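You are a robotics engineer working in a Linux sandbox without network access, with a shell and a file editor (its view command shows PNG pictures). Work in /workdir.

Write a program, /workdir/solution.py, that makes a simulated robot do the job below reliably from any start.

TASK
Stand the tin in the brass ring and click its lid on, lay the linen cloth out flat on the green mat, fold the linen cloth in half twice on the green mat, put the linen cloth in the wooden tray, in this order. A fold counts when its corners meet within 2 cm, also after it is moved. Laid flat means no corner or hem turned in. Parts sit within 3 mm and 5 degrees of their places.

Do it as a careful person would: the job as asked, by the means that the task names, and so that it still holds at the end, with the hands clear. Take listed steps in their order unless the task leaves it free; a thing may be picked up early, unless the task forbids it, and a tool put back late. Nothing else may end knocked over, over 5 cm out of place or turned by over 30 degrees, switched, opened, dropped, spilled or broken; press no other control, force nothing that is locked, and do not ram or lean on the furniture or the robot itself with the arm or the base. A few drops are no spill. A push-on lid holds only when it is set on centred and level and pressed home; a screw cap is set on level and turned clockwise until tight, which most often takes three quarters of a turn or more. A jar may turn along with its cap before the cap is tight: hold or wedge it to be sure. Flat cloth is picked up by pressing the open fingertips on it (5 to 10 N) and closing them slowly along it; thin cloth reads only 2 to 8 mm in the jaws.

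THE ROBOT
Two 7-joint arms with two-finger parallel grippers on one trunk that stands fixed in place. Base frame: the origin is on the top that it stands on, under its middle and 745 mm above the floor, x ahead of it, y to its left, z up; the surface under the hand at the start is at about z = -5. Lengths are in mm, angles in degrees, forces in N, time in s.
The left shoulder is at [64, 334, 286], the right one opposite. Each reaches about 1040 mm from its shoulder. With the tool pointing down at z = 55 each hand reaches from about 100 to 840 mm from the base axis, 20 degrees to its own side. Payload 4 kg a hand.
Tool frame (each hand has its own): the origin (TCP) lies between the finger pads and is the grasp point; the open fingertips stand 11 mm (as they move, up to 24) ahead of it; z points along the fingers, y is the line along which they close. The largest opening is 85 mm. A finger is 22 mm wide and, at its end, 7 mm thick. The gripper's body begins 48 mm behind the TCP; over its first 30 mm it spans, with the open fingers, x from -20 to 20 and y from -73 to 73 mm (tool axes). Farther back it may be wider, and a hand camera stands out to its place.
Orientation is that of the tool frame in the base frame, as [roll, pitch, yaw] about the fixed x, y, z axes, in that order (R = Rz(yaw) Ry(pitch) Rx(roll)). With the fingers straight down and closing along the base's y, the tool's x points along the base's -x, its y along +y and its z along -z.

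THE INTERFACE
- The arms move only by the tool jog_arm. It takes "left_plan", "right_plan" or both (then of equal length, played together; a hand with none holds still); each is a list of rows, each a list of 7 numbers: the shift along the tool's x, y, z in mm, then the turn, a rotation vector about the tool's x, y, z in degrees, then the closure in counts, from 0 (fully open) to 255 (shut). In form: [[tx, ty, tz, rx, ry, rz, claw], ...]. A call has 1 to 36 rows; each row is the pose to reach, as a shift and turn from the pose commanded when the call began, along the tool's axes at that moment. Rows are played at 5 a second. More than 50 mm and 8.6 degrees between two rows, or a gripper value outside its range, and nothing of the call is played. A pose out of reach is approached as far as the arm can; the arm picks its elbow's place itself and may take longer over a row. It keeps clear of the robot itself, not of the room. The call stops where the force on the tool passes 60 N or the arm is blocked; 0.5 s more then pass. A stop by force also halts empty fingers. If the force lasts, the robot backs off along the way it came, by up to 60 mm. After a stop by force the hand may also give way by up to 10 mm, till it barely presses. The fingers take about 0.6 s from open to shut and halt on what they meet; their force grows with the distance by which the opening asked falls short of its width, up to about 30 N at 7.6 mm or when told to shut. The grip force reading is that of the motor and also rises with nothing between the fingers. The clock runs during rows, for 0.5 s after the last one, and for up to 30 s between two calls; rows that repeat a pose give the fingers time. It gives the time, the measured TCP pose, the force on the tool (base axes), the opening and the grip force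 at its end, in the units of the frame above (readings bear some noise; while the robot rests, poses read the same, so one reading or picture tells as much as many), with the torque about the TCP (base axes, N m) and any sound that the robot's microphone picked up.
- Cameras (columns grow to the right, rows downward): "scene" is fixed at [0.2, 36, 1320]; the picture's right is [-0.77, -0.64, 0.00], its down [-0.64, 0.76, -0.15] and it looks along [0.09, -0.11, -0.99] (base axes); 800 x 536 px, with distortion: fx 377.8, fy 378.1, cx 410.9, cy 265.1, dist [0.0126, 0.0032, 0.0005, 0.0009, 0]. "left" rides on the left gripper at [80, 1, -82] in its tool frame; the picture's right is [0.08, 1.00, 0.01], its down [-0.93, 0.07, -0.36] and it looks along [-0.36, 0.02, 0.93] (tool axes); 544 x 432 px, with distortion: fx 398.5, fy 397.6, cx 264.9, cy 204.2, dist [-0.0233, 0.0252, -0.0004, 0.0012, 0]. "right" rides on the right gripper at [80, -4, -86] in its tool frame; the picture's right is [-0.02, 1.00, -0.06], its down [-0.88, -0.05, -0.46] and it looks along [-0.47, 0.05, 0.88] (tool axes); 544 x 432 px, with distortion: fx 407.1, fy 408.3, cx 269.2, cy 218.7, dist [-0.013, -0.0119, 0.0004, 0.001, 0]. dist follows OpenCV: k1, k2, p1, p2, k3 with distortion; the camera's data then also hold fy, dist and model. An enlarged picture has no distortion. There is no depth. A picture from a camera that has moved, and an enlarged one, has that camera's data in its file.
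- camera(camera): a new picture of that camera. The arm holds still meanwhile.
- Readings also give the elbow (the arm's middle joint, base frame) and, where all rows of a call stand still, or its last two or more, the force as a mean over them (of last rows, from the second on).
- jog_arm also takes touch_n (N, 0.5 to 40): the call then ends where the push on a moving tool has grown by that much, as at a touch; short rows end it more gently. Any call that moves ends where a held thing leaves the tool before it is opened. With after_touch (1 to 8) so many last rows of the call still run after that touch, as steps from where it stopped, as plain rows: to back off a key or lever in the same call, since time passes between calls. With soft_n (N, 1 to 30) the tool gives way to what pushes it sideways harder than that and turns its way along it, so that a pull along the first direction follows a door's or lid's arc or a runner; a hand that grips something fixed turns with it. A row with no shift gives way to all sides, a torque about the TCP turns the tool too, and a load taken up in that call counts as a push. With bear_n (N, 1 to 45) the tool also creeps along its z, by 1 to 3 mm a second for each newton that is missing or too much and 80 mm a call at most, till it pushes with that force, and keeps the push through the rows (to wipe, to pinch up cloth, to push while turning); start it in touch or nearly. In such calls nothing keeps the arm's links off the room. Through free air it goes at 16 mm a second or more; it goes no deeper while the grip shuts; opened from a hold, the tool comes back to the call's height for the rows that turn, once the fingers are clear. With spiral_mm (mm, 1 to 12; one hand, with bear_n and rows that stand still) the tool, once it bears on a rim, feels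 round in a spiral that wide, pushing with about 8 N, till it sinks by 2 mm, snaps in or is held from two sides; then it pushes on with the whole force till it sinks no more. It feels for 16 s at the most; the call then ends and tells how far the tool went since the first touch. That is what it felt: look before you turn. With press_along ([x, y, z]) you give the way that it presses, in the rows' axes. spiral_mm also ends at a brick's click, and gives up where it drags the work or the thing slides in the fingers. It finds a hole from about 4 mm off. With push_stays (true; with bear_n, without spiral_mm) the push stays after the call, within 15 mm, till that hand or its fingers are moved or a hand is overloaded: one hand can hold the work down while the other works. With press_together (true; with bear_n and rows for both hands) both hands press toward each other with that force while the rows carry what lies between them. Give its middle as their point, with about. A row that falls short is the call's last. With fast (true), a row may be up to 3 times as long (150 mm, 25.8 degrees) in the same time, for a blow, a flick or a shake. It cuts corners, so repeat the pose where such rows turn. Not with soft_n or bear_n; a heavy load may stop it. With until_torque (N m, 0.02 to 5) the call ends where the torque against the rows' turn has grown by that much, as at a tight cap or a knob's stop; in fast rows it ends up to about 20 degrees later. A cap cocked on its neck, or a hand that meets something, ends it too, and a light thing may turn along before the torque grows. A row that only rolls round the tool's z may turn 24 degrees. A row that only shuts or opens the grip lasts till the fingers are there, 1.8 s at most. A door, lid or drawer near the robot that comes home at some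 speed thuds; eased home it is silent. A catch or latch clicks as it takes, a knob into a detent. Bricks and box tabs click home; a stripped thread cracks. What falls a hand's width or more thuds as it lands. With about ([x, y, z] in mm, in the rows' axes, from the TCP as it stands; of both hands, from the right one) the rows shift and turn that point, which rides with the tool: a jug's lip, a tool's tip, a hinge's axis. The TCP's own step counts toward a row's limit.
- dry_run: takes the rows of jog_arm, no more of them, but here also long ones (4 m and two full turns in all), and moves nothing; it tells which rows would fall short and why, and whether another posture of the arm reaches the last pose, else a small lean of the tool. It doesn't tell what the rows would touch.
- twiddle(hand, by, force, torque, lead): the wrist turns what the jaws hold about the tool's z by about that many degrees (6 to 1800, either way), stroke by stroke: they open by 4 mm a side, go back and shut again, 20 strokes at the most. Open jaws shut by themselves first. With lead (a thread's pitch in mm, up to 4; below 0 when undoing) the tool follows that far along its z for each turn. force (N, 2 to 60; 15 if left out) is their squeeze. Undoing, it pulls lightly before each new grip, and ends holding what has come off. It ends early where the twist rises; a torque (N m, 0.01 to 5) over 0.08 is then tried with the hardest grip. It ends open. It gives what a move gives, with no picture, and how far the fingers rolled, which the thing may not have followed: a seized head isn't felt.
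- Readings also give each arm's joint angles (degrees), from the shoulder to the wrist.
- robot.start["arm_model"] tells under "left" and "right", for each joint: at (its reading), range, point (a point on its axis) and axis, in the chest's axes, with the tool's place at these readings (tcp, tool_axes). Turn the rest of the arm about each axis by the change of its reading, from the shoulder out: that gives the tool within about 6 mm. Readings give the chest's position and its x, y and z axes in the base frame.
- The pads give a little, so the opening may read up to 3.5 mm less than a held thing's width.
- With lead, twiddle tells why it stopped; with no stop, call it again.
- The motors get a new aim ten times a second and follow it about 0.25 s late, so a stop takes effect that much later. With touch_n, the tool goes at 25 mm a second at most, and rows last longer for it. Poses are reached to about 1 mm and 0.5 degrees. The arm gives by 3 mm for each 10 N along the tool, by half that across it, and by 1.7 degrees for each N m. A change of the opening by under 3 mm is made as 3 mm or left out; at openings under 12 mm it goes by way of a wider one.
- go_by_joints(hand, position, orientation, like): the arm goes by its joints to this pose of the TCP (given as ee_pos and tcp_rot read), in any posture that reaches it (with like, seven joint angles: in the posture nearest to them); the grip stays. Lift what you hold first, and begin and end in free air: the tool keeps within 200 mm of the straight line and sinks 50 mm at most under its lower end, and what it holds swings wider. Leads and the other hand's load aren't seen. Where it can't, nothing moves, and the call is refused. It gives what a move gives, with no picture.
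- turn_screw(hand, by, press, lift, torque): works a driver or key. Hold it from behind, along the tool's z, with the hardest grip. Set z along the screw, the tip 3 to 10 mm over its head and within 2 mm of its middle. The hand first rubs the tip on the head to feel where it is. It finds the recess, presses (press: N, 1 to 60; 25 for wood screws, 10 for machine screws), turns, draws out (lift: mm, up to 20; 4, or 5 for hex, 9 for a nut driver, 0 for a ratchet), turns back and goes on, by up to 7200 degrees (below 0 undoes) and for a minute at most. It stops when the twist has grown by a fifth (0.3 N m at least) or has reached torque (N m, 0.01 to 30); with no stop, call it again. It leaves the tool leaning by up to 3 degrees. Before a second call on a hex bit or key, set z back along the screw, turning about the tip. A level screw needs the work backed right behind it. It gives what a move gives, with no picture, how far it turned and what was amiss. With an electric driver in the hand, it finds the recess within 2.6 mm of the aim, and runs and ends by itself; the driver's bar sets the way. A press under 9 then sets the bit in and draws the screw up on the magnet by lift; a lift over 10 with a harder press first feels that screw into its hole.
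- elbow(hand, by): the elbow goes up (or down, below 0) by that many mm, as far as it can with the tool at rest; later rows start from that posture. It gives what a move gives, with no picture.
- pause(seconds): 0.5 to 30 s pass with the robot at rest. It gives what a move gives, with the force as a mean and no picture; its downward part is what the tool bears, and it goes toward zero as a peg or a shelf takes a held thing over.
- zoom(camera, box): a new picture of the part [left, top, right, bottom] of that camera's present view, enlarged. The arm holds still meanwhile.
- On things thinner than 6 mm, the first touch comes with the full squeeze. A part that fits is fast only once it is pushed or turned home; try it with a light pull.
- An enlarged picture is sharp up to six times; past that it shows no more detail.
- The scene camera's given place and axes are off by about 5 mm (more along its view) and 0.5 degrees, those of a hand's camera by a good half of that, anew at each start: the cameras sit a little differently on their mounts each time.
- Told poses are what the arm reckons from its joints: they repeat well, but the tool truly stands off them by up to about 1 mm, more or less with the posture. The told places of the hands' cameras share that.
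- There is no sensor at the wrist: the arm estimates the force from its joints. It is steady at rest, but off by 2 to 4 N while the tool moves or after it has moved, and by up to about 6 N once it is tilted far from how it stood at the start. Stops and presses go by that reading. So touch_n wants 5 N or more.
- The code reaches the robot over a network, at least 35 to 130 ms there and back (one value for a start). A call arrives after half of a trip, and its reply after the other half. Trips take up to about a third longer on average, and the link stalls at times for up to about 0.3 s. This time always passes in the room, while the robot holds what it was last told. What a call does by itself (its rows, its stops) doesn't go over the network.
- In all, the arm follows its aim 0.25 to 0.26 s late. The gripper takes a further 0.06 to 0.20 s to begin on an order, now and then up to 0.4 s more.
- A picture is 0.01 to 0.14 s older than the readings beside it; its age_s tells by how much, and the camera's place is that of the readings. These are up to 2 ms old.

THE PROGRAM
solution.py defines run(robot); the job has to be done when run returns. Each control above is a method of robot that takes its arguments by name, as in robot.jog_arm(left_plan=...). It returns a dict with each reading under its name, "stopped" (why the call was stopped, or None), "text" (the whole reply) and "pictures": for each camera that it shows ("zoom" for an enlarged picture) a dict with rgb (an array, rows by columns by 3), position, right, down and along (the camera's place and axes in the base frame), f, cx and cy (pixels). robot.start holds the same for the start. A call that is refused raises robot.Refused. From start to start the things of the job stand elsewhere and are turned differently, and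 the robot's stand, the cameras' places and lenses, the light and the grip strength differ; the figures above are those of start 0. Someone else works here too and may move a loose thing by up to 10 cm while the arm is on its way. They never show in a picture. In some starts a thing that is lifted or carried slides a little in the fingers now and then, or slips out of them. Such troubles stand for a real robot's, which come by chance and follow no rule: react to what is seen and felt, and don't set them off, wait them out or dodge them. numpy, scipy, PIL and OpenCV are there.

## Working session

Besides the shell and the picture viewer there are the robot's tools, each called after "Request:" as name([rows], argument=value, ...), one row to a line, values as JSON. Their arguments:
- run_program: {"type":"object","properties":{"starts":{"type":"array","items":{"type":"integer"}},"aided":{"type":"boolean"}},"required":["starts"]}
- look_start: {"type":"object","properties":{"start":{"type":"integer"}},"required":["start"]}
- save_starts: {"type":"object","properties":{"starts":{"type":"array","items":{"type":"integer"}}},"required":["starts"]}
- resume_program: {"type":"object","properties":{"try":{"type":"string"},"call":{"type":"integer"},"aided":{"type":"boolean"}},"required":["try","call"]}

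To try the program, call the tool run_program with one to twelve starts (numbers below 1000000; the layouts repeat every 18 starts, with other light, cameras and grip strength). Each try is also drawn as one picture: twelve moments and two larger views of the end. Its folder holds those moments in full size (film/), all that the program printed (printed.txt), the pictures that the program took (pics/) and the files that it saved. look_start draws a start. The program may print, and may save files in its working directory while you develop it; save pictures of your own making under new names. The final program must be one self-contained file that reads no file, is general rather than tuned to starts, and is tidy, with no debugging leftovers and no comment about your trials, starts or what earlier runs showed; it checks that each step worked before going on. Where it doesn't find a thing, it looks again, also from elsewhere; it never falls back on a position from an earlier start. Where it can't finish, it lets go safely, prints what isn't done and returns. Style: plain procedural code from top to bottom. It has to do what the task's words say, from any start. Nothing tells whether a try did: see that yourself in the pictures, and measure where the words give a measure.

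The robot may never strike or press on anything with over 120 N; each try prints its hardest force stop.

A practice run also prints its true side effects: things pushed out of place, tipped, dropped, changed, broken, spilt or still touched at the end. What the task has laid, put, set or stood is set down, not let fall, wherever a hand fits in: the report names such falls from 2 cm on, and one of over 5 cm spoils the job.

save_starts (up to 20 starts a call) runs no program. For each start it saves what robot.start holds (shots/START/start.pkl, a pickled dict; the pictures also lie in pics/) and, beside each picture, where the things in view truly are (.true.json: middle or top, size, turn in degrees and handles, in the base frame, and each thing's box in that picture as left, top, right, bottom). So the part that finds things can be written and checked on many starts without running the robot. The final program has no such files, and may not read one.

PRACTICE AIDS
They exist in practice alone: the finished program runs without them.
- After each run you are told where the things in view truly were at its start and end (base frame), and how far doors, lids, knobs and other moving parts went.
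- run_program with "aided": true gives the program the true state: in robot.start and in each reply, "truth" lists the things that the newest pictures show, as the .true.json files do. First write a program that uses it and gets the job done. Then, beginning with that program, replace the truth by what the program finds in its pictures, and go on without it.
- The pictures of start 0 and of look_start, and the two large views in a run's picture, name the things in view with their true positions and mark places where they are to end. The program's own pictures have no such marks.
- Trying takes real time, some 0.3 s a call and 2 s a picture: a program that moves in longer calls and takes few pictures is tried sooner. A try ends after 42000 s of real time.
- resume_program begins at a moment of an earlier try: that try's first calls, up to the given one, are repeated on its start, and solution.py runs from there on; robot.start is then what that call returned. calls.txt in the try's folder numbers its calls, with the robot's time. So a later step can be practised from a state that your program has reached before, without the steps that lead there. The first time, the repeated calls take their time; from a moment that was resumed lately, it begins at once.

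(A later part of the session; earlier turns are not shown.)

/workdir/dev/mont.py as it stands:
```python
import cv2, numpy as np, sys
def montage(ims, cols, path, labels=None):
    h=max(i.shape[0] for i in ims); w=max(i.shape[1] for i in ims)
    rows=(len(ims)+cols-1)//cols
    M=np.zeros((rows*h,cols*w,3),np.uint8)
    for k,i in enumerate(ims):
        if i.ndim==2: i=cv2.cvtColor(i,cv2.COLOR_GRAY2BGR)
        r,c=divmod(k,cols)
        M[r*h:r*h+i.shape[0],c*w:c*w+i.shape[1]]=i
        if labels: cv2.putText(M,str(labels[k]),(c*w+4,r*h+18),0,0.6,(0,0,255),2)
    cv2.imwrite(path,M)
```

```bash
cd /workdir; cat src/d_clothsee.py; cat src/b_vision.py
```

```text
# ---------------------------------------------------------------- seeing the cloth

def circle(middle, radius, z):
    return lifted(np.asarray(middle) + radius * way(np.arange(0, 360, 20)), z)


def open_mat(view):
    """The cells of a plan view in which nothing but the mat or the cloth can show."""
    z0, picture = S['z0'], view['picture']
    free = covered(view, [spot(along, out) for along in (S['end'], S['far end']) for out in (0, S['back'] - S['front'])])
    tray = corners_of(*S['tray'])
    hiding = [[lifted(tray, z0), lifted(tray, z0 + TRAY_RIM + 2)],
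              [circle([0, 0], 58, z0), circle([-60, 0], 58, z0), circle([10, 0], 62, z0 + 90), circle([-30, 0], 40, 350)]]
    hiding += [[circle(foot, 76, z0), circle(foot, 62, 330)] for foot in FOOT.values()]
    for body in hiding:
        free &= ~covered(view, shadow(picture, np.vstack(body), z0))
    return grown(free & view['seen'], -4)


def find_stripes(picture, middle):
    """Points on the cloth's blue stripes, wherever it lies, or None."""
    view = plan_view(picture, middle, 400, S['z0'] + 12)
    blue = blur(view['colour'][..., 2] - view['colour'][..., 0], 1)
    light = view['colour'][..., 2]
    thin = cv2.morphologyEx(blue, cv2.MORPH_TOPHAT, cv2.getStructuringElement(cv2.MORPH_ELLIPSE, (13, 13)))
    dark = cv2.morphologyEx(view['colour'][..., 0], cv2.MORPH_BLACKHAT, np.ones((13, 13)))
    stripes = grown(view['seen'], -8) & (thin > .04) & (dark > .04) & (light > np.median(light[view['seen']]) + .05)
    stripes &= cv2.morphologyEx(light, cv2.MORPH_BLACKHAT, np.ones((13, 13))) < 2 * thin
    density = blur(stripes, 35)
    if density.max() < .02:
        return None
    labels = ndimage.label(grown(stripes & (blur(stripes, 5) > .12), 22))[0]
    return view['grid'][stripes & (labels == np.argmax(np.bincount(labels[stripes])[1:]) + 1)]


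def find_cloth(picture, middle):
    """The cloth's shape where it lies on the open mat, or None."""
    view = plan_view(picture, middle, 400, S['z0'] + 2)
    free = open_mat(view)
    green = blur(view['colour'] @ GREEN, .6)
    top = np.percentile(green[free], 90)
    values, cut = np.clip(green[free], top - .45, top), top - .12
    for _ in range(8):
        if not (values < cut).any():
            return None
        cut = (np.median(values[values < cut]) + np.median(values[values >= cut])) / 2
    pale = grown(grown(free & (green < cut), -2), 2)
    core = largest(grown(pale, -7))
    if core.sum() < 3000:
        return None
    mask = ndimage.binary_fill_holes(largest(pale & grown(core, 30)))
    red = view['colour'][..., 0]
    if np.median(red[mask & ~grown(mask, -9)]) - np.median(red[free & grown(mask, 9) & ~mask]) < .2:
        return None
    edge = outline(view, mask)
    blue = blur(view['colour'][..., 2] - view['colour'][..., 0], 1.2)
    slope = (cv2.Sobel(blue, cv2.CV_32F, 1, 0) + 1j * cv2.Sobel(blue, cv2.CV_32F, 0, 1)) * grown(mask, -4)
    cloth = dict(view, mask=mask, edge=edge, hidden=~grown(free, -3)[cells(view, edge)],
                 middle=view['grid'][mask].mean(0), stripes=-slope ** 2)
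    stripes = (blur(cloth['stripes'].real, 10) + 1j * blur(cloth['stripes'].imag, 10))[cells(view, edge)]
    along = (np.roll(edge, -10, 0) - np.roll(edge, 10, 0)) @ [1, 1j]
    cloth['with the weave'] = np.exp(-(wrap(np.degrees(np.angle(along) - np.angle(stripes) / 2), 90) / 12) ** 2 / 2)
    cloth['tips'] = find_tips(cloth)
    return cloth


def find_cloth_in_bay(picture):
    """The cloth's outline against the wood of the tray's large bay, or None."""
    middle, angle, size = S['bay']
    view = plan_view(picture, middle, 170, S['z0'] + TRAY_FLOOR + 3)
    bay, blue = covered(view, corners_of(middle, angle, size + 4)) & view['seen'], view['colour'][..., 2]
    wood, linen = np.percentile(blue[bay], [12, 60])
    if linen - wood < .4:
        return None
    edge = outline(view, grown(grown(bay & (blue > .35 * wood + .65 * linen), -2), 2))
    return dict(view, edge=edge, hidden=~grown(bay, -2)[cells(view, edge)])


def fit_line(points):
    """A line through points: its middle, its direction and the points' mean distance from it."""
    middle = points.mean(0)
    _, spread, axes = np.linalg.svd(points - middle, full_matrices=False)
    return middle, axes[0] * np.sign(axes[0] @ (points[-1] - points[0]) + 1e-9), spread[1] / np.sqrt(len(points))


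def crossing(first, second):
    return first[0] + first[1] * cross(second[0] - first[0], second[1]) / (cross(first[1], second[1]) + 1e-9)


def find_tips(cloth):
    """The points of the outline, each with a measure of how much it looks like one of the cloth's own corners."""
    edge, count = cloth['edge'], len(cloth['edge'])

    def bend(near, far):
        before, after = np.roll(edge, near, 0) - np.roll(edge, far, 0), np.roll(edge, -far, 0) - np.roll(edge, -near, 0)
        return np.degrees(np.arctan2(cross(before, after), (before * after).sum(1)))

    tips = []
    for i in np.flatnonzero((bend(0, 9) == ndimage.maximum_filter1d(bend(0, 9), 25, mode='wrap')) & (bend(3, 16) > 35)):
        if cloth['hidden'][(i + np.arange(-8, 9)) % count].any():
            continue
        sides = [fit_line(edge[(i + sign * np.arange(4, 34)) % count]) for sign in (1, -1)]
        angle = max((heading(sides[1][1]) - heading(sides[0][1]) + 60) % 360 - 60, 0)
        inner = edge[i] + way(heading(sides[0][1]) + angle / 2) * 12
        stripes = cloth['stripes'][covered(cloth, circle(inner, 30, 0)[:, :2])]
        order = abs(stripes.sum()) / (np.abs(stripes).sum() + 1e-9)
        skew = max(abs(wrap(heading(side[1]) - np.degrees(np.angle(stripes.sum())) / 2, 90)) for side in sides)
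        blunt = length(crossing(*sides) - edge[i])
        faults = [(angle - 90) / 18, skew / 14, max(side[2] for side in sides) / 1.3, max(blunt - 2, 0) / 2.5, (1 - order) / .35]
        tips.append(dict(index=i, at=edge[i], corner=float(np.exp(-np.square(faults).sum() / 2))))
    return tips


def four_sides(cloth):
    """The quadrangle that fits the outline: its corners, and how far the outline strays from its sides and corners."""
    edge = cloth['edge']
    angle = cv2.minAreaRect(np.float32(edge))[2]
    ends = [np.argmax(edge @ way(angle + 45 + 90 * k)) for k in range(4)]
    runs = [edge[(a + np.arange(max((b - a) % len(edge), 20))) % len(edge)][6:-6] for a, b in zip(ends, np.roll(ends, -1))]
    lines = [fit_line(run) for run in runs]
    corners = np.array([crossing(lines[k - 1], lines[k]) for k in range(4)])
    wavy = max(np.abs(cross(run - line[0], line[1])).max() for run, line in zip(runs, lines))
    blunt = max((corners[k] - edge[ends[k]]) @ way(angle + 45 + 90 * k) for k in range(4))
    return corners, wavy, blunt


def side_lengths(corners):
    return np.linalg.norm(np.roll(corners, -1, 0) - corners, axis=1)


def look_at_cloth(aim, height):
    """The cloth on the mat as seen from above, or None. If a part of it is out of view, look again."""
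    park('left')
    log_tag('cloth')
    best = None
    for _ in range(3):
        cloth = find_cloth(look_at(aim, height), spot(S['work'], -175))
        if cloth is None:
            break
        if best is None or cloth['hidden'].sum() < best['hidden'].sum():
            best = cloth
        unseen = ~grown(cloth['seen'], -9)[cells(cloth, cloth['edge'])]
        if unseen.sum() < 8:
            break
        aim = aim + unit(cloth['edge'][unseen].mean(0) - aim) * 50
    log_cloth(best)
    return best


# ---------------------------------------------------------------- pictures

def reframed(picture, origin, axes):
    """The picture with its camera's place and axes carried out of the frame given."""
    turned = {key: axes @ picture[key] for key in ('right', 'down', 'along')}
    return dict(picture, position=origin + axes @ picture['position'], **turned)


def with_mount_error(shot, error):
    """A hand camera's picture, with the camera shifted and turned on its bracket."""
    axes = tool_axes(shot['pose'])
    turn = Rotation.from_rotvec(axes @ error[3:], degrees=True).as_matrix()
    return reframed(shot, shot['position'] + axes @ error[:3] - turn @ shot['position'], turn)


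def snap():
    """A new picture from the right hand's camera."""
    reply = S['robot'].camera(camera='right')
    shot = with_mount_error(dict(reply['pictures']['right'], pose=pose('right')), S['mount error'])
    log_shot(shot, reply)
    return shot


def view_pose(xy, height, yaw):
    """A pose of the right hand whose camera looks at xy from about straight above, or None."""
    mount = S['mount']
    ray = unit(mount['along'] - .12 * mount['down'])
    q = np.array([0, 0, 0, yaw, 0, 0, 0.])
    aim = tool_axes(q) @ ray
    upright = -unit(aim[:2]) * np.degrees(np.arccos(-aim[2]))
    for slant in (0, 4, -4, 8, -8, 12, -12, 16, -16, 20, -20, 25, -25, 30):
        q[4:6] = upright + unit(xy - FOOT['right']) * slant
        aim = tool_axes(q) @ ray
        q[:3] = lifted(xy, S['z0']) + aim * height / aim[2] - tool_axes(q) @ mount['position']
        if in_reach('right', q):
            return q
    return None


def look_at(xy, height, turn=0):
    """Take the right hand's camera over xy, its picture's top toward the mat's front, and take a picture."""
    for extra in (0, -20, 20, -45, 45, -90):
        q = view_pose(xy, height, heading(-S['v']) % 360 + turn + extra)
        if q is not None:
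            if length((pose('right') - q)[:6]) > 3 or S['claw']['right']:
                jump('right', q)
            return snap()
    raise GiveUp('the camera cannot be taken to where it has to look')


def project(picture, points):
    d = np.asarray(points, float) - picture['position']
    depth = np.maximum(d @ picture['along'], 1)
    x, y = d @ picture['right'] / depth, d @ picture['down'] / depth
    if picture.get('dist') is not None:
        k1, k2, p1, p2, k3 = picture['dist']
        r = np.minimum(x * x + y * y, 3)
        grown = 1 + k1 * r + k2 * r * r + k3 * r ** 3
        x, y = x * grown + 2 * p1 * x * y + p2 * (r + 2 * x * x), y * grown + p1 * (r + 2 * y * y) + 2 * p2 * x * y
    return np.stack([picture['cx'] + picture['f'] * x, picture['cy'] + picture.get('fy', picture['f']) * y], -1)


def sample(picture, xy, z):
    """The logarithm of the colours at a 2D array of points on a level plane, and which of them are in view."""
    pixels = np.float32(project(picture, lifted(xy, z)))
    seen = ((pixels > 1) & (pixels < np.array(picture['rgb'].shape[1::-1]) - 2)).all(-1)
    rgb = cv2.remap(np.float32(picture['rgb']), pixels, None, cv2.INTER_LINEAR, borderMode=cv2.BORDER_REPLICATE)
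    return np.log(rgb + 8), seen


def shadow(picture, points, z):
    """Where points appear on the level plane z."""
    eye, points = np.asarray(picture['position']), np.asarray(points, float)
    return (eye + (points - eye) * ((eye[2] - z) / np.maximum(eye[2] - points[..., 2], 20))[..., None])[..., :2]


def covered(view, points):
    """The cells of a plan view inside the convex hull of these points."""
    cells = np.clip((np.asarray(points) - view['grid'][0, 0]) / view['step'], -9000, 9000)
    mask = np.zeros(view['seen'].shape, np.uint8)
    return cv2.fillConvexPoly(mask, cv2.convexHull(np.int32(np.round(cells))), 1) > 0


def cells(view, points):
    ij = np.int32(np.round((np.asarray(points) - view['grid'][0, 0]) / view['step']))
    ij = np.clip(ij, 0, len(view['grid']) - 1)
    return ij[..., 1], ij[..., 0]


def plan_view(picture, middle, half, z, step=1):
    """The picture redrawn as seen from straight above, with its own hand's fingers counted as not seen."""
    ticks = np.arange(-half, half + 1, step, dtype=float)
    grid = np.stack(np.meshgrid(ticks, ticks), -1) + middle
    colour, seen = sample(picture, grid, z)
    view = dict(picture=picture, grid=grid, step=step, z=z, colour=blur(colour, .8), seen=seen)
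    if 'pose' in picture:
        q = picture['pose']
        for side in (-1, 1):
            finger = np.array([[x, side * y, d] for x in (-15, 15) for y in (39, 66) for d in (-50, 14)])
            view['seen'] &= ~covered(view, shadow(picture, q[:3] + finger @ tool_axes(q).T, z))
    return view


def blur(image, sigma):
    return cv2.GaussianBlur(np.float32(image), (0, 0), sigma)


def grown(mask, by):
    """The mask widened by so many cells, or narrowed if that is below zero."""
    if by < 0:
        return ~grown(~mask, -by)
    return cv2.distanceTransform(np.uint8(~mask), cv2.DIST_L2, 5) <= by


def largest(mask):
    count, labels, stats, _ = cv2.connectedComponentsWithStats(np.uint8(mask))
    return labels == 1 + np.argmax(stats[1:, cv2.CC_STAT_AREA]) if count > 1 else mask


def outline(view, mask):
    """The outline of a mask, anticlockwise, with a point at every step."""
    points = max(cv2.findContours(np.uint8(mask), cv2.RETR_EXTERNAL, cv2.CHAIN_APPROX_NONE)[0], key=len)[:, 0]
    if cv2.contourArea(points, True) < 0:
        points = points[::-1]
    points = ndimage.gaussian_filter1d(np.float64(points), 1.2, axis=0, mode='wrap')
    points = np.vstack([points, points[:1]])
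    run = np.r_[0, np.cumsum(np.linalg.norm(np.diff(points, axis=0), axis=1))]
    even = np.stack([np.interp(np.arange(run[-1]), run, points[:, k]) for k in (0, 1)], -1)
    return view['grid'][0, 0] + even * view['step']


def fit_rectangle(points, angles, slack):
    """The rectangle whose sides run through most outline points: (middle, angle, size, share of points on it)."""
    middle, best = (points.min(0) + points.max(0)) / 2, None
    for angle in angles:
        sides, share = [], 0
        for normal in way(angle + np.array([0, 180, 90, 270])):
            reach = (points - middle) @ normal
            votes = ndimage.gaussian_filter1d(np.float64(np.bincount(np.int32(reach[reach > 10] + .5))), slack,
                                              mode='constant')
            sides.append(np.argmax(votes))
            share += votes.max() * 2.5 * slack / len(points)
        if best is None or share > best[3]:
            shift = way(angle) * (sides[0] - sides[1]) / 2 + way(angle + 90) * (sides[2] - sides[3]) / 2
            best = middle + shift, angle, np.array([sides[0] + sides[1], sides[2] + sides[3]], float), share
    return best


def corners_of(middle, angle, size):
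    halves = np.array([[1, 1], [-1, 1], [-1, -1], [1, -1]]) * size / 2
    return middle + halves @ way(np.array([angle, angle + 90]))


# ---------------------------------------------------------------- the mat, the tray and the round things

GREEN = np.float32([-.65, 1, -.35])

TRAY_FLOOR, TRAY_RIM, TRAY_WALL = 6, 24, 6.5

# For each round thing: the usual height of its top over the mat and the mix of colours in which it stands out.
ROUND = {'ring': (18, [-1, 2, 0]), 'tin': (36, [0, 1, 0]), 'lid': (18, [1, -1.7, .7]), 'lid on the tin': (40, [1, -1.7, .7])}


def find_round(name, picture):
    """Where a round thing appears at its usual height: (xy, radius), or None."""
    height, mix = ROUND[name]
    z = S['z0'] + height
    middle = shadow(picture, picture['position'] + picture['along'] * 100, z)
    view = plan_view(picture, middle, int(min(.9 * (picture['position'][2] - z), 380)), z, 1.5)
    image = view['colour'] @ np.float32(mix)

    def around(radius):
        return np.array([np.roll(image, -np.int32(np.round(d[::-1] * radius / 1.5)), (0, 1))
                         for d in way(np.arange(0, 360, 22.5))])

    best = 0
    inside = grown(view['seen'], -20)
    for radius in (27, 29.5, 32, 34.5) if name == 'ring' else (24.5, 27, 29.5):
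        if name == 'ring':
            steps = around(radius) - np.maximum(around(radius - 6), around(radius + 6))
        else:
            steps = (np.minimum(around(radius - 5), around(radius - 9) + .2)
                     - np.maximum(around(radius + 5), around(radius + 13)))
        score = np.sort(steps, 0)[2:7].mean(0) * inside
        if score.max() > best:
            best, xy, found = score.max(), view['grid'][np.unravel_index(score.argmax(), score.shape)], radius
    log('    round', name, round(float(best), 2))
    return fit_circle(name, picture, xy, found) if best > .18 else None


def fit_circle(name, picture, xy, radius):
    """Fit the ring's bright top, the tin's rim or the circle that is printed on the lid."""
    rays = way(np.arange(0, 360, 5.))
    share, sigma, order = {'ring': (1, 25, 2), 'tin': (1, 7, 1)}.get(name, (.85, 7, 2))
    radius *= share
    for span in (4, .8):
        radii = radius + np.arange(-18, 18, .1)
        colour, _ = sample(picture, xy + rays[:, None] * radii[:, None], S['z0'] + ROUND[name][0])
        profile = colour @ ROUND['ring'][1] if name == 'ring' else colour[..., 1]
        answer = -ndimage.gaussian_filter1d(profile - profile.mean(), sigma, axis=1, order=order, truncate=5)
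        answer = np.sqrt(np.maximum(answer, 0))
        ticks = np.linspace(-span, span, 17)
        trials = np.stack(np.meshgrid(ticks, ticks, ticks), -1).reshape(-1, 3)
        columns = np.int32(180.5 + 10 * (trials[:, :2] @ rays.T + trials[:, 2:]))
        best = trials[answer[np.arange(len(rays)), columns].sum(1).argmax()]
        xy, radius = xy + best[:2], radius + best[2]
    return xy, radius / share


def find_mat(picture):
    """The direction of the green mat's long sides and the points of the mat that are in view, or None."""
    view = plan_view(picture, np.array([150., -50.]), 900, S['z0'], 3)
    green = view['colour'][..., 1] - view['colour'][..., 0]
    near = view['seen'] & (np.linalg.norm(view['grid'] - [150, -50], axis=-1) < 200)
    mat, rest = np.percentile(green[near], 60), np.percentile(green[view['seen']], 45)
    mask = grown(grown(view['seen'] & (green > .4 * rest + .6 * mat), -4), 4)
    mask &= largest(grown(mask, 12))
    if mat - rest < .08 or mask.sum() * view['step'] ** 2 < 150000:
        return None
    angle = fit_rectangle(outline(view, grown(grown(mask, 20), -20)), np.arange(0, 90, .5), 4)[1]
    points = view['grid'][mask]
    return max(angle, angle + 90, key=lambda a: np.std(points @ way(a))), points


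def find_mat_edge(picture, point, outward):
    """The exact line of one of the mat's edges near a guess: a point on it and its outward direction."""
    along, out = np.arange(-260, 261, 4.)[:, None, None], np.arange(-45, 46.)
    best = -1
    for angle in heading(outward) + np.arange(-2, 2.1, .25):
        colour, seen = sample(picture, point + along * way(angle + 90) + out[:, None] * way(angle), S['z0'])
        drop = -ndimage.gaussian_filter1d(colour[..., 1] - colour[..., 0], 1.5, axis=1, order=1)
        drop = (np.clip(drop, -.1, .1) * seen).sum(0)
        if drop.max() > best:
            best, line = drop.max(), (point + out[drop.argmax()] * way(angle), way(angle))
    return line


def find_tray(picture, ring):
    """The rectangle of the tray's rim: the patch of wood in which the ring stands."""
    view = plan_view(picture, ring, 340, S['z0'] + TRAY_RIM)
    tint = view['colour'] @ np.float32([[1, 0], [-1, 1], [0, -1]])
    away = np.linalg.norm(view['grid'] - ring, axis=-1)
    wood = np.median(tint[(away > 40) & (away < 60)], axis=0)
    mask = view['seen'] & (np.linalg.norm((tint - wood) * [1, .6], axis=-1) < .16)
    mask |= view['seen'] & (tint[..., 0] > wood[0])
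    mask = largest(grown(grown(ndimage.binary_fill_holes(grown(mask, 2) | (away < 38)), -52), 50))
    if mask.sum() < 30000:
        return None
    middle, angle, size, share = fit_rectangle(outline(view, mask), np.arange(0, 90, .5), 1.5)
    if size[0] < size[1]:
        angle, size = angle + 90, size[::-1]
    if way(angle) @ (middle - ring) < 0:
        angle += 180
    log('    tray', middle.round(), angle, size, round(share, 2), round(size[0] / 2 - way(angle) @ (middle - ring)))
    ring_to_end = size[0] / 2 - way(angle) @ (middle - ring)
    return (middle, angle, size) if 30 < ring_to_end < 56 and 1.2 < size[0] / size[1] < 1.42 else None
```

```bash
cd /workdir; cat src/c_tin.py; cat dev/b.sh; cat dev/x16.py; cat dev/sum.sh; ls dev runs | head -150; nproc; free -g
```

```text
# ---------------------------------------------------------------- getting to know the table

def survey_mat():
    """Find the mat with the scene camera and feel for its height."""
    park('left')
    found = find_mat(S['robot'].camera(camera='scene')['pictures']['scene'])
    if found is None:
        jump('right', np.array([520., -330, 300, 180, 0, 0, 0]))
        found = find_mat(S['robot'].camera(camera='scene')['pictures']['scene'])
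    if found is None:
        raise GiveUp('the green mat was not found')
    angle, points = found
    S['v'] = way(wrap(angle + 90, 180))
    S['u'] = way(heading(S['v']) + 90)
    S['back'], S['front'] = np.percentile(points @ S['v'], [.3, 99.7])
    S['end'], S['far end'] = np.percentile(points @ S['u'], [.3, 99.7])
    bare = spot(S['end'] + 300, -200)
    q = tip_pose(bare, 0, middle_yaw('right', bare), 0)
    jump('right', changed(q, height=150))
    move('right', changed(q, rise=40), changed(q, rise=22), step=25)
    if not touch_down('right', q, beyond=25):
        raise GiveUp('the mat was not felt')
    S['z0'] = pose('right')[2] - tip_ahead(0)
    log('mat', heading(S['u']), S['front'], S['end'], S['z0'])


def search(name, guesses):
    """Look for a round thing at the places given, and then all over the table's reachable part."""
    elsewhere = [spot(S['end'] + along, out) for along in (-50, 250, -250) for out in (-130, -380)]
    for xy in list(guesses) + elsewhere:
        found = find_round(name, look_at(xy, 420))
        if found is not None:
            return found[0]
    raise GiveUp('the %s was not found' % name)


def locate(name, guess):
    """The middle and the radius of a round thing, measured from close above it."""
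    for _ in range(4):
        found = find_round(name, look_at(guess, 230))
        if found is not None and length(found[0] - guess) < 15:
            log('  at', name, *found); log_truth('wax tin', 'tin lid')
            return found
        guess = search(name, [guess]) if found is None else found[0]
    raise GiveUp('the %s could not be made out' % name)


def calibrate_camera():
    """Find how the right hand's camera sits on its bracket from views of the ring and the lid from several sides."""
    for _ in range(3):
        ring = search('ring', [])
        sights = []
        for height, turn, aside in ((520, 0, 80), (230, 0, 60), (230, -90, 0), (230, -180, 60), (420, -180, 80)):
            shot = look_at(ring + S['u'] * aside, height, turn)
            sights += [(shot, k, found[0]) for k, name in enumerate(('ring', 'lid'))
                       if (found := find_round(name, shot)) is not None]
        z = S['z0'] + ROUND['ring'][0]
        start = [np.median([xy for _, k, xy in sights if k == n] or [ring], axis=0) for n in (0, 1)]
        sights = [(shot, k, xy) for shot, k, xy in sights if length(xy - start[k]) < 25]

        def misfit(x):
            places = x[6:].reshape(2, 3)
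            off = [(project(with_mount_error(shot, x[:6]), places[k]) - project(shot, lifted(xy, z)))
                   * (shot['position'][2] - z) / shot['f'] / .5 for shot, k, xy in sights]
            return np.concatenate([*off, x[:3] / 3, x[3:6] / .3, (places[:, 2] - z) / 2])

        fit = least_squares(misfit, np.r_[np.zeros(6), lifted(start, z).ravel()], loss='soft_l1')
        fit = least_squares(misfit, fit.x, loss='cauchy', f_scale=2)
        log('calibration', len(sights), fit.x[:6].round(2).tolist(), fit.x[6:], fit.fun[:-8] / 2)
        if len(sights) >= 5 and np.percentile(np.abs(fit.fun), 90) < 4:
            S['mount error'] = fit.x[:6]
            break
    S['ring'] = ring


def survey_tray(mark):
    """Measure the tray and its large bay, going by the round thing that marks the ring's place."""
    for height, turn in ((420, 0), (460, -30), (380, -90), (420, 30), (500, 0)):
        shot = look_at(S['ring'] + S['u'] * 105, height, turn)
        ring = find_round(mark, shot)
        tray = None if ring is None else find_tray(shot, ring[0])
        if tray is not None:
            middle, angle, size = tray
            small_bay = 2 * (size[0] / 2 - way(angle) @ (middle - ring[0])) - TRAY_WALL
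            S['ring'], S['tray'] = ring[0], tray
            S['bay'] = middle + way(angle) * small_bay / 2, angle, size - [small_bay, 0] - 2 * TRAY_WALL
            log('bay', *S['bay'], truth('wooden tray', 'top'))
            return
        S['ring'] = search(mark, [S['ring']])
    raise GiveUp('the tray was not found')


def survey_edges():
    """Measure the mat's front edge and its end with the hand camera."""
    tray_end = (corners_of(*S['tray']) @ S['u']).max()
    edge, end = spot(tray_end + 200, 0), spot(S['end'], -450)
    edge, S['v'] = find_mat_edge(look_at(edge - S['v'] * 120, 480), edge, S['v'])
    S['u'] = way(heading(S['v']) + 90)
    end = find_mat_edge(look_at(end + S['v'] * 90, 480), end, -S['u'])[0]
    S['front'], S['end'] = edge @ S['v'], end @ S['u']
    log('mat', heading(S['u']), S['front'], S['end'], S['z0'])


def feel_table_edge():
    """Feel with the left hand how far the table reaches beyond the mat."""
    q = hold_pose('left', spot(S['work'], 62), -12, heading(S['u']) + 90)
    jump('left', changed(q, height=135))
    move('left', q)
    felt = move('left', changed(q, q[:2] - S['v'] * 70), step=2, touch_n=5)
    edge = tip_place(pose('left')) @ S['v'] - 11
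    move('left', q, changed(q, height=135))
    if not felt:
        raise GiveUp('the table\'s edge was not felt')
    log('NOTE edge %.0f' % (edge - S['front']))
    if edge < S['front'] + 5:
        S['front'] = edge - 11
    S['table edge'] = edge - S['front']


# ---------------------------------------------------------------- the tin and its lid

def tray_walls():
    """Points along the tray's walls and its divider."""
    points = []
    for box in (corners_of(*S['tray']), corners_of(*S['bay'])):
        points += [np.linspace(a, b, 60) for a, b in zip(box, np.roll(box, 1, 0))]
    return np.concatenate(points)


def plan_transfer(xy, radius, obstacles):
    """Poses to take a round thing and to hold it level over the ring, with room for the fingers at both."""
    gap = 2 * radius + 16
    options = []
    for tilt in range(-24, 25, 2):
        for end_yaw in S['tray'][1] + 180 * np.arange(-2, 3):
            ends = [tip_pose(S['ring'], height, end_yaw, 2 * radius, way(end_yaw) * tilt) for height in (15, 130)]
            if not all(in_reach('right', q) and posture('right', q)[3] > 28 for q in ends):
                continue
            for turn in range(-90, 91, 10):
                yaw = end_yaw + turn
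                if not all(in_reach('right', tip_pose(xy, height, yaw, gap, way(yaw) * tilt)) for height in (0, 130)):
                    continue
                off = np.abs((obstacles - xy) @ way(np.array([yaw, yaw + 90])).T) - [11, gap / 2 + 12]
                room = off.max(1).min()
                options.append((abs(tilt) + abs(turn) / 10 + 3 * max(6 - room, 0) + abs(end_yaw - 180) / 60,
                                yaw, end_yaw, tilt))
    if not options:
        raise GiveUp('the ring is out of reach')
    return (gap, *min(options)[1:])


def press(force, **options):
    q = pose('right')
    play({'right': [q] * 8}, bear_n=force, press_along=(tool_axes(q).T @ [0, 0, -1]).tolist(), **options)


def pick_round(name, xy, radius, plan, grip_height, floor):
    """Grip a round thing so high above its foot; where `floor` is None, feel for what it stands on."""
    gap, yaw, _, tilt = plan
    down = tip_pose(xy, floor or 0, yaw, gap, way(yaw) * tilt)
    jump('right', changed(down, rise=115, opening=85))
    move('right', changed(down, rise=55, opening=85))
    still = find_round(name, snap())
    if still is None or length(still[0] - xy) > 7:
        log('moved', still)
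        return False
    if move('right', changed(down, rise=42), changed(down, rise=13), step=5, touch_n=12):
        return False
    if floor is None:
        touch_down('right', down)
        floor = pose('right')[2] - down[2]
    grip = tip_pose(xy, floor + grip_height, yaw, 2 * radius, way(yaw) * tilt)
    play({'right': [changed(grip, opening=w) for w in (gap, gap, 2 * radius + 6, 2 * radius, 2 * radius - 12)]})
    log_hand('gripped %.1f' % floor, 'right')
    return abs(opening('right') - 2 * radius) < 7


def seat_round(radius, plan, grip_height, seat):
    """Carry the held thing to the ring and set it down there. True if it went down to its seat."""
    _, _, yaw, tilt = plan
    home = changed(tip_pose(S['ring'], seat + grip_height, yaw, 2 * radius, way(yaw) * tilt), opening=2 * radius - 12)
    over = changed(home, rise=max(TRAY_RIM + 8 - seat, 16))
    up = changed('right', rise=over[2] - pose('right')[2])
    if move('right', up, up, over, over, changed(home, rise=16), step=20):
        return False
    touch_down('right', home)
    log_hand('touched %.1f' % (pose('right')[2] - home[2]), 'right')
    if pose('right')[2] - home[2] > 4 and abs(opening('right') - 2 * radius) < 7:
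        press(8, spiral_mm=7)
        log_hand('seated %.1f' % (pose('right')[2] - home[2]), 'right')
        S['ring'] = S['ring'] + (pose('right') - home)[:2]
    return pose('right')[2] - home[2] < 4 and abs(opening('right') - 2 * radius) < 7


def take_to_ring(name, xy, radius, obstacles, grip_height, seat):
    """Take a round thing to its seat in the ring. One that is there already is lifted and seated anew."""
    plan = plan_transfer(xy, radius, obstacles)
    log('take', name, *plan)
    floor = seat if length(xy - S['ring']) < 20 else None
    seated = pick_round(name, xy, radius, plan, grip_height, floor) and seat_round(radius, plan, grip_height, seat)
    if S['claw']['right'] > claw(plan[0]) + 1:
        play({'right': [changed('right', opening=w) for w in (2 * radius + 4, plan[0], plan[0])]})
    return seated


def stand_tin_in_ring():
    xy, radius = locate('tin', search('tin', [S['tray'][0]]))
    for attempt in range(8):
        if length(xy - S['ring']) > 60:
            if attempt:
                survey_tray('ring')
            S['ring'] = locate('ring', S['ring'])[0]
        lid = search('lid', [S['tray'][0]])
        obstacles = np.vstack([tray_walls(), lid + way(np.arange(0, 360, 10)) * (radius + 2)])
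        seated = take_to_ring('tin', xy, radius, obstacles, 15, TRAY_FLOOR)
        xy = locate('tin', S['ring'] if seated else xy)[0]
        if seated and length(xy - S['ring']) < 7:
            return
    raise GiveUp('the tin would not go into the ring')


def locate_lid(guess):
    """The lid as (name, middle, radius); the name tells whether it lies on the tin."""
    xy = search('lid', [guess])
    name = 'lid on the tin' if length(xy - S['ring']) < 20 else 'lid'
    return (name, *locate(name, xy))


def press_lid_home(xy, radius, seat):
    """Press on the lid's middle with the shut fingertips, harder and harder. True once it clicks."""
    _, _, yaw, tilt = plan_transfer(xy, radius, tray_walls())
    top = tip_pose(xy, seat + 11, yaw, 0, way(yaw) * tilt)
    jump('right', changed(top, rise=80))
    move('right', changed(top, rise=18))
    touch_down('right', top)
    for force in (15, 30, 45):
        press(force)
        log_hand('pressed %.1f' % (pose('right')[2] - top[2]), 'right')
        if 'snap' in S['heard']:
            return True
    return False


def click_lid_on():
    S['heard'] = ''
    name, xy, radius = locate_lid(S['tray'][0])
    seat = TRAY_FLOOR + .79 * radius
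    for attempt in range(8):
        if attempt and length(xy - S['ring']) > 60 and length(locate('tin', S['ring'])[0] - S['ring']) > 7:
            survey_tray('tin')
        seated = take_to_ring(name, xy, radius, tray_walls(), 1.5, seat)
        name, xy, _ = locate_lid(S['ring'])
        if seated and name == 'lid on the tin' and press_lid_home(xy, radius, seat):
            return
    raise GiveUp('the lid would not click on')


#!/bin/sh
# usage: b.sh xN state args
cd /workdir; (cat src/*.py; echo "STATE='/workdir/runs/$2.pkl'; ARGS=($3,)"; cat dev/$1.py dev/guard.py) > solution.py
def state(tag, cam='left'):
    S['truth'] = S['robot'].camera(camera=cam).get('truth', [])
    t = truth('linen cloth'); P = np.array(t['own_corners'])
    r = S['reply']; log(tag, 'call', S['robot'].calls, [(r[h + '_width'], r[h + '_grip_force']) for h in HANDS], 'top', round(t['top_z'] - S['z0']), t['lies_open'], [uv(p) for p in P], 'GAP %.0f' % np.linalg.norm(P[:, None] - P, axis=-1).max())
def finger_pose(side, xy, height, yaw, opening, lean):
    q = np.array([0, 0, 0, yaw, *lean, claw(opening)]); axes = tool_axes(q)
    q[:3] = lifted(xy, S['z0'] + height + 11 * abs(axes[2, 0])) - side * axes[:, 1] * opening / 2 - axes[:, 2] * tip_ahead(opening)
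    return q
def rows(steps): return {hand: [s[hand] for s in steps] for hand in HANDS}
def to_tray(corners, depth, tilt, splay):
    front = corners[np.argsort(corners @ S['v'])][2:]; left, right = front[np.argsort(-front @ S['u'])]
    middle, axis, span, half = (left + right) / 2, heading(left - right), length(left - right) - 30, S['side'] / 2
    middle = middle + way(axis + 90) * depth
    def both(middle, a, z, w=0, tilt=0):
        return {hand: finger_pose(1, middle + SIDE[hand] * way(a) * span / 2, z, a, w, way(a + 90) * tilt - way(a) * splay * (hand == 'left')) for hand in HANDS}
    W = depth + 10
    for hand in ('right', 'left'): jump(hand, both(middle, axis, 115, W, tilt)[hand] + np.r_[S['u'] * 50 * (hand == 'left'), 0, 0, 0, 0, 0])
    play(in_step([both(middle, axis, z, W, tilt) for z in (40, 20, 12, 8, 5.5)], 20, 7)); state('pinned'); state('pinned', 'right'); log_hand('pinned')
    play(rows([both(middle, axis, max(3, w * np.sin(np.radians(tilt)) - 1), w, tilt) for w in np.linspace(W, 16, 6)])); state('half'); state('half', 'right'); log_hand('half')
    play(rows([both(middle, axis, 4, w, tilt) for w in (13, 0, 0)])); state('shut'); state('shut', 'right'); log_hand('shut')
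    carry([both(middle + way(axis + 90) * d, axis, z, 0, tilt) for d, z in ((0, 25), (50, half + 15))], 18); state('hung')
    bay, a, size = S['bay']; f = way(a - 90)
    end = bay + f * (half / 2 - depth + 8); rim = bay - f * (size[1] / 2 + TRAY_WALL)
    log(posture('right', both(end, a, 12)['right']), posture('left', both(end, a, 12)['left']))
    carry([both(rim - f * 22, a, half + 15)], 20)
    carry([both(rim - f * 22, a, half - depth + 12), both(rim + f * 15, a, half - depth), both(end - f * 30, a, 45), both(end, a, 25), both(end, a, TRAY_FLOOR + 7)], 16)
    state('laid'); state('laid', 'right'); log_hand('laid')
    play(rows([both(end, a, TRAY_FLOOR + 7, w) for w in (13, 20, 20)])); state('open'); state('open', 'right')
    lift_off(); park('left')
    look_at(bay, 330); state('end', 'scene')
def run(robot):
    resume(robot, STATE)
    c = four_sides(find_cloth(pickle.load(open(STATE, 'rb'))['pic'], spot(S['work'], -175)))[0]
    to_tray(c, *ARGS)
for d in $(ls -d /workdir/runs/$1* | sort -t t -k4 -n); do echo -n "$(basename $d | sed 's/.*start//'): "; awk '/^CLOTH/{printf "%d ",$2*100+.5} /^span/{printf "(%d%s) ",$2,$3} /^MISHAP/{printf "[M:%s %s %s] ",$3,$4,$NF} /^pull back/{printf "PB "} /^pull in/{printf "PI "} /^fetch/{printf "F "} /^shake/{printf "SH "} /^FOLD/{printf "%s ",$1} /^NOTE/{$1="";printf "{%s } ",$0} /^TRAY/{printf "TRAY "} /^both layers l/{printf "w=%s ",$22} /out of reach/{printf "OOR "} /refused/{printf "REF "} /^seated/{printf "spiral "} /^moved/{printf "moved "} /left the tool/{printf "SLIP "} /^take/{printf "%s ",$2} /Error|GiveUp:|Mishap:/{printf "<<%s>> ",$0} /^END r/{printf "t=%d rt=%s",$4,$6}' $d/log.txt; echo; done
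dev:
aid.py
b.sh
base.py
cl.py
cl2.py
cl_view.py
e1.py
e10.py
e11.py
e12.py
e13.py
e14.py
e15.py
e16.py
e2.py
e3.py
e4.py
e5.py
e6.py
e7.py
e8.py
e9.py
ed.py
geo.py
geo2.py
geo3.py
guard.py
lib.py
mont.py
multi.py
raw.py
sh2.py
show.py
snaps.py
sum.sh
t1.py
t10.py
t11.py
t2.py
t3.py
t4.py
t5.py
t6.py
t7.py
t8.py
t9.py
vis.py
x1.py
x10.py
x11.py
x12.py
x13.py
x14.py
x15.py
x16.py
x2.py
x3.py
x4.py
x5.py
x6.py
x7.py
x8.py
x9.py

runs:
002_start0
003_start0
004_start0
004_start10
004_start12
004_start4
005_start1
005_start10
005_start12
005_start13
005_start14
005_start16
005_start2
005_start3
005_start5
005_start6
005_start7
005_start8
006_start0
006_start1
006_start10
006_start11
006_start12
006_start14
006_start16
006_start3
006_start4
006_start5
006_start7
006_start9
007_start14
008_start14
009_start14
010_start14
011_start14
012_start14
013_start14
014_start14
015_start14
016_start14
017_start14
018_start14
019_start14
020_start18
020_start19
020_start20
020_start21
020_start22
020_start24
020_start26
020_start27
020_start28
020_start31
020_start34
020_start35
021_start0
021_start17
021_start6
022_start0
023_start0
023_start10
023_start16
023_start17
023_start2
023_start3
023_start4
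023_start5
023_start7
023_start9
024_start14
025_start14
026_start36
026_start37
026_start38
026_start39
026_start40
026_start41
026_start42
026_start43
026_start44
026_start45
026_start46
026_start48
027_start39
2
               total        used        free      shared  buff/cache   available
Mem:               3           0           3           0           0           3
Swap:              0           0           0
```

```bash
cd /workdir; ls shots; python3 - <<'E'
from PIL import Image
ims=[Image.open(f'shots/{k}/pics/000_scene.png').convert('RGB').resize((533,357)) for k in (0,3,4,6,16,17)]
W=Image.new('RGB',(533*3,357*2))
for i,m in enumerate(ims): W.paste(m,(533*(i%3),357*(i//3)))
W.save('out/m1.png')
E
cat dev/geo2.py dev/geo3.py dev/lib.py dev/sh2.py
```

```text
0
1
10
11
12
13
14
15
16
17
2
3
4
5
6
7
8
9
from lib import *
for st in range(18):
    m=thing(st,'green mat','top'); t=thing(st,'wooden tray')
    u,v=way(m['yaw']),way(m['yaw']-90); c=np.array(m['top'][:2]); F=c@v+340
    tc=corners_of(np.array(t['centre'][:2]),t['yaw'],np.array(t['size'][:2]))
    work=max((tc@u).max()+195,FOOT['right']@u-50)
    f=lambda p:(int(p@u-work),int(p@v-F))
    print(st,'yaw',round(m['yaw']),'F',round(F),'work',round(work),'pole',f(np.zeros(2)),'Lfoot',f(FOOT['left']),'Rfoot',f(FOOT['right']),'tray end',int((tc@u).max()-work),'mat end',int(c@u-480-work), 'tray turn', round(wrap(t['yaw']-m['yaw'],90)))
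import os; os.environ['QUIET']='1'
import lib
from lib import *
# play the folds on a kinematic stand-in and report rows that are not usable
def setup(st):
    m=thing(st,'green mat','top'); t=thing(st,'wooden tray'); b=thing(st,'wooden tray','top')
    u,v=way(m['yaw']),way(m['yaw']-90); c=np.array(m['top'][:2])
    S.update({'u': u, 'v': v, 'front': c @ v + 340, 'back': c @ v - 340, 'end': c @ u - 480, 'far end': c @ u + 480, 'z0': m['top'][2], 'tray': (np.array(t['centre'][:2]), t['yaw'], np.array(t['size'][:2])), 'bay': (np.array(b['top'][:2]), b['yaw'], np.array(b['size'])), 'side':335,'table edge':11.4,'pressed':{h:0 for h in HANDS},'claw':{h:0 for h in HANDS}})
    S['work'] = max((corners_of(*S['tray']) @ S['u']).max() + 195, FOOT['right'] @ S['u'] - 50)
P={}; bad={}; stage=['']
def note(h,q):
    P[h]=q; S['claw'][h]=q[6]
    if not usable(h,q):
        j=posture(h,q); bad.setdefault((stage[0],h[0]),[]).append((uv(lifted(tip_place(q),q[2]-24)), None if j is None else ('post' if in_reach(h,q) else j[[3,4,5,6]].round().astype(int).tolist())))
def play(paths,**k):
    for h,p in paths.items():
        for q in p: note(h,q)
lib.play=play; lib.pose=lambda h:P[h].copy(); lib.opening=lambda h:2; lib.jump=note; lib.log_hand=lib.log_peek=lib.log_cloth=lib.park=lib.look_at=lib.look_at_cloth=lambda *a,**k:None; lib.folded_ends=lambda *a,**k:None; lib.find_cloth_in_bay=lambda *a:{'hidden':np.zeros(3)}
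_ls=lib.least_splay; sp=[]
lib.least_splay=lambda *a:(sp.append(_ls(*a)),sp[-1])[1]
for st in range(18):
    setup(st); bad.clear(); sp.clear()
    stage[0]='f1'; fold_once(corners_of(spot(S['work'],-172),heading(S['u']),np.array([335,335])))
    a=crease_place(); E=lambda o:np.array([spot(a+170,o),spot(a,o)])
    stage[0]='f2'; fold_again(E(-312),E(-4))
    stage[0]='tr'; put_in_tray(E(-318),E(-150))
    print(st,'crease',round(a-S['work']),'splays',sp,{k:(len(v),v[len(v)//2]) for k,v in bad.items()})
import os,glob,json,sys
os.environ['OFFLINE']='1'
sys.path.insert(0,'/workdir/dev')
from mont import montage
for _f in sorted(glob.glob('/workdir/src/*.py')): exec(compile(open(_f).read(),_f,'exec'))
def things(st):
    return sum([json.load(open(f'/workdir/shots/{st%18}/pics/000_{c}.true.json'))['things'] for c in('scene','left','right')],[])+[dict(name='green mat',top=[240,153,-4],size=[960,680],yaw=102)]
def thing(st,name,key='centre'): return [t for t in things(st) if t['name']==name and key in t][0]
def load(f):
    d=pickle.load(open(f,'rb')); S.update(d['S']); pic=d['pic']
    for k in ('position','right','down','along'): pic[k]=np.asarray(pic[k],float)
    if 'pose' not in pic and d.get('cam')=='right':
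        S['reply']=d['last']; S['claw']={'left':0,'right':0}; pic['pose']=pose('right')
    d['start']=int(f.split('start')[1].split('/')[0]); d['label']=f.split('start')[1].replace('/snap',' ')[:-4]
    return d
def snaps(pat,tags=None):
    for f in sorted(glob.glob(f'/workdir/runs/{pat}/snap*.pkl')):
        d=load(f)
        if tags is None or d['tag'] in tags.split(','): yield d
def bgr(view): return np.uint8(np.clip(np.exp(view['colour'])-8,0,255))[...,::-1].copy()
import sys, glob, os, cv2
sys.path.insert(0,'/workdir/dev')
from mont import montage
# usage: sh2.py '029*,030*' cams first W
fs=[]
for pat in sys.argv[1].split(','):
    for d in sorted(glob.glob('/workdir/runs/'+pat)):
        g=[f for f in sorted(glob.glob(d+'/pics/*.png'), key=lambda f:int(os.path.basename(f).split('_')[0])) if f[:-4].split('_')[-1] in sys.argv[2].split(',')]
        lo=int(sys.argv[3]); fs+=g[lo:] if lo<0 else [f for f in g if int(os.path.basename(f).split('_')[0])>=lo]
W=int(sys.argv[4]) if len(sys.argv)>4 else 266
ims=[cv2.imread(f) for f in fs]
ims=[i[:, (i.shape[1]-int(i.shape[0]*1.25))//2:(i.shape[1]+int(i.shape[0]*1.25))//2] if i.shape[1]>1.3*i.shape[0] else i for i in ims]
ims=[cv2.resize(i,(W,int(i.shape[0]*W/i.shape[1])),interpolation=cv2.INTER_AREA) for i in ims]
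montage(ims,min(len(ims),1600//W),'/workdir/out/m1.png',[f.split('/')[3][:3]+':'+os.path.basename(f)[:-4] for f in fs]); print(len(fs))
```

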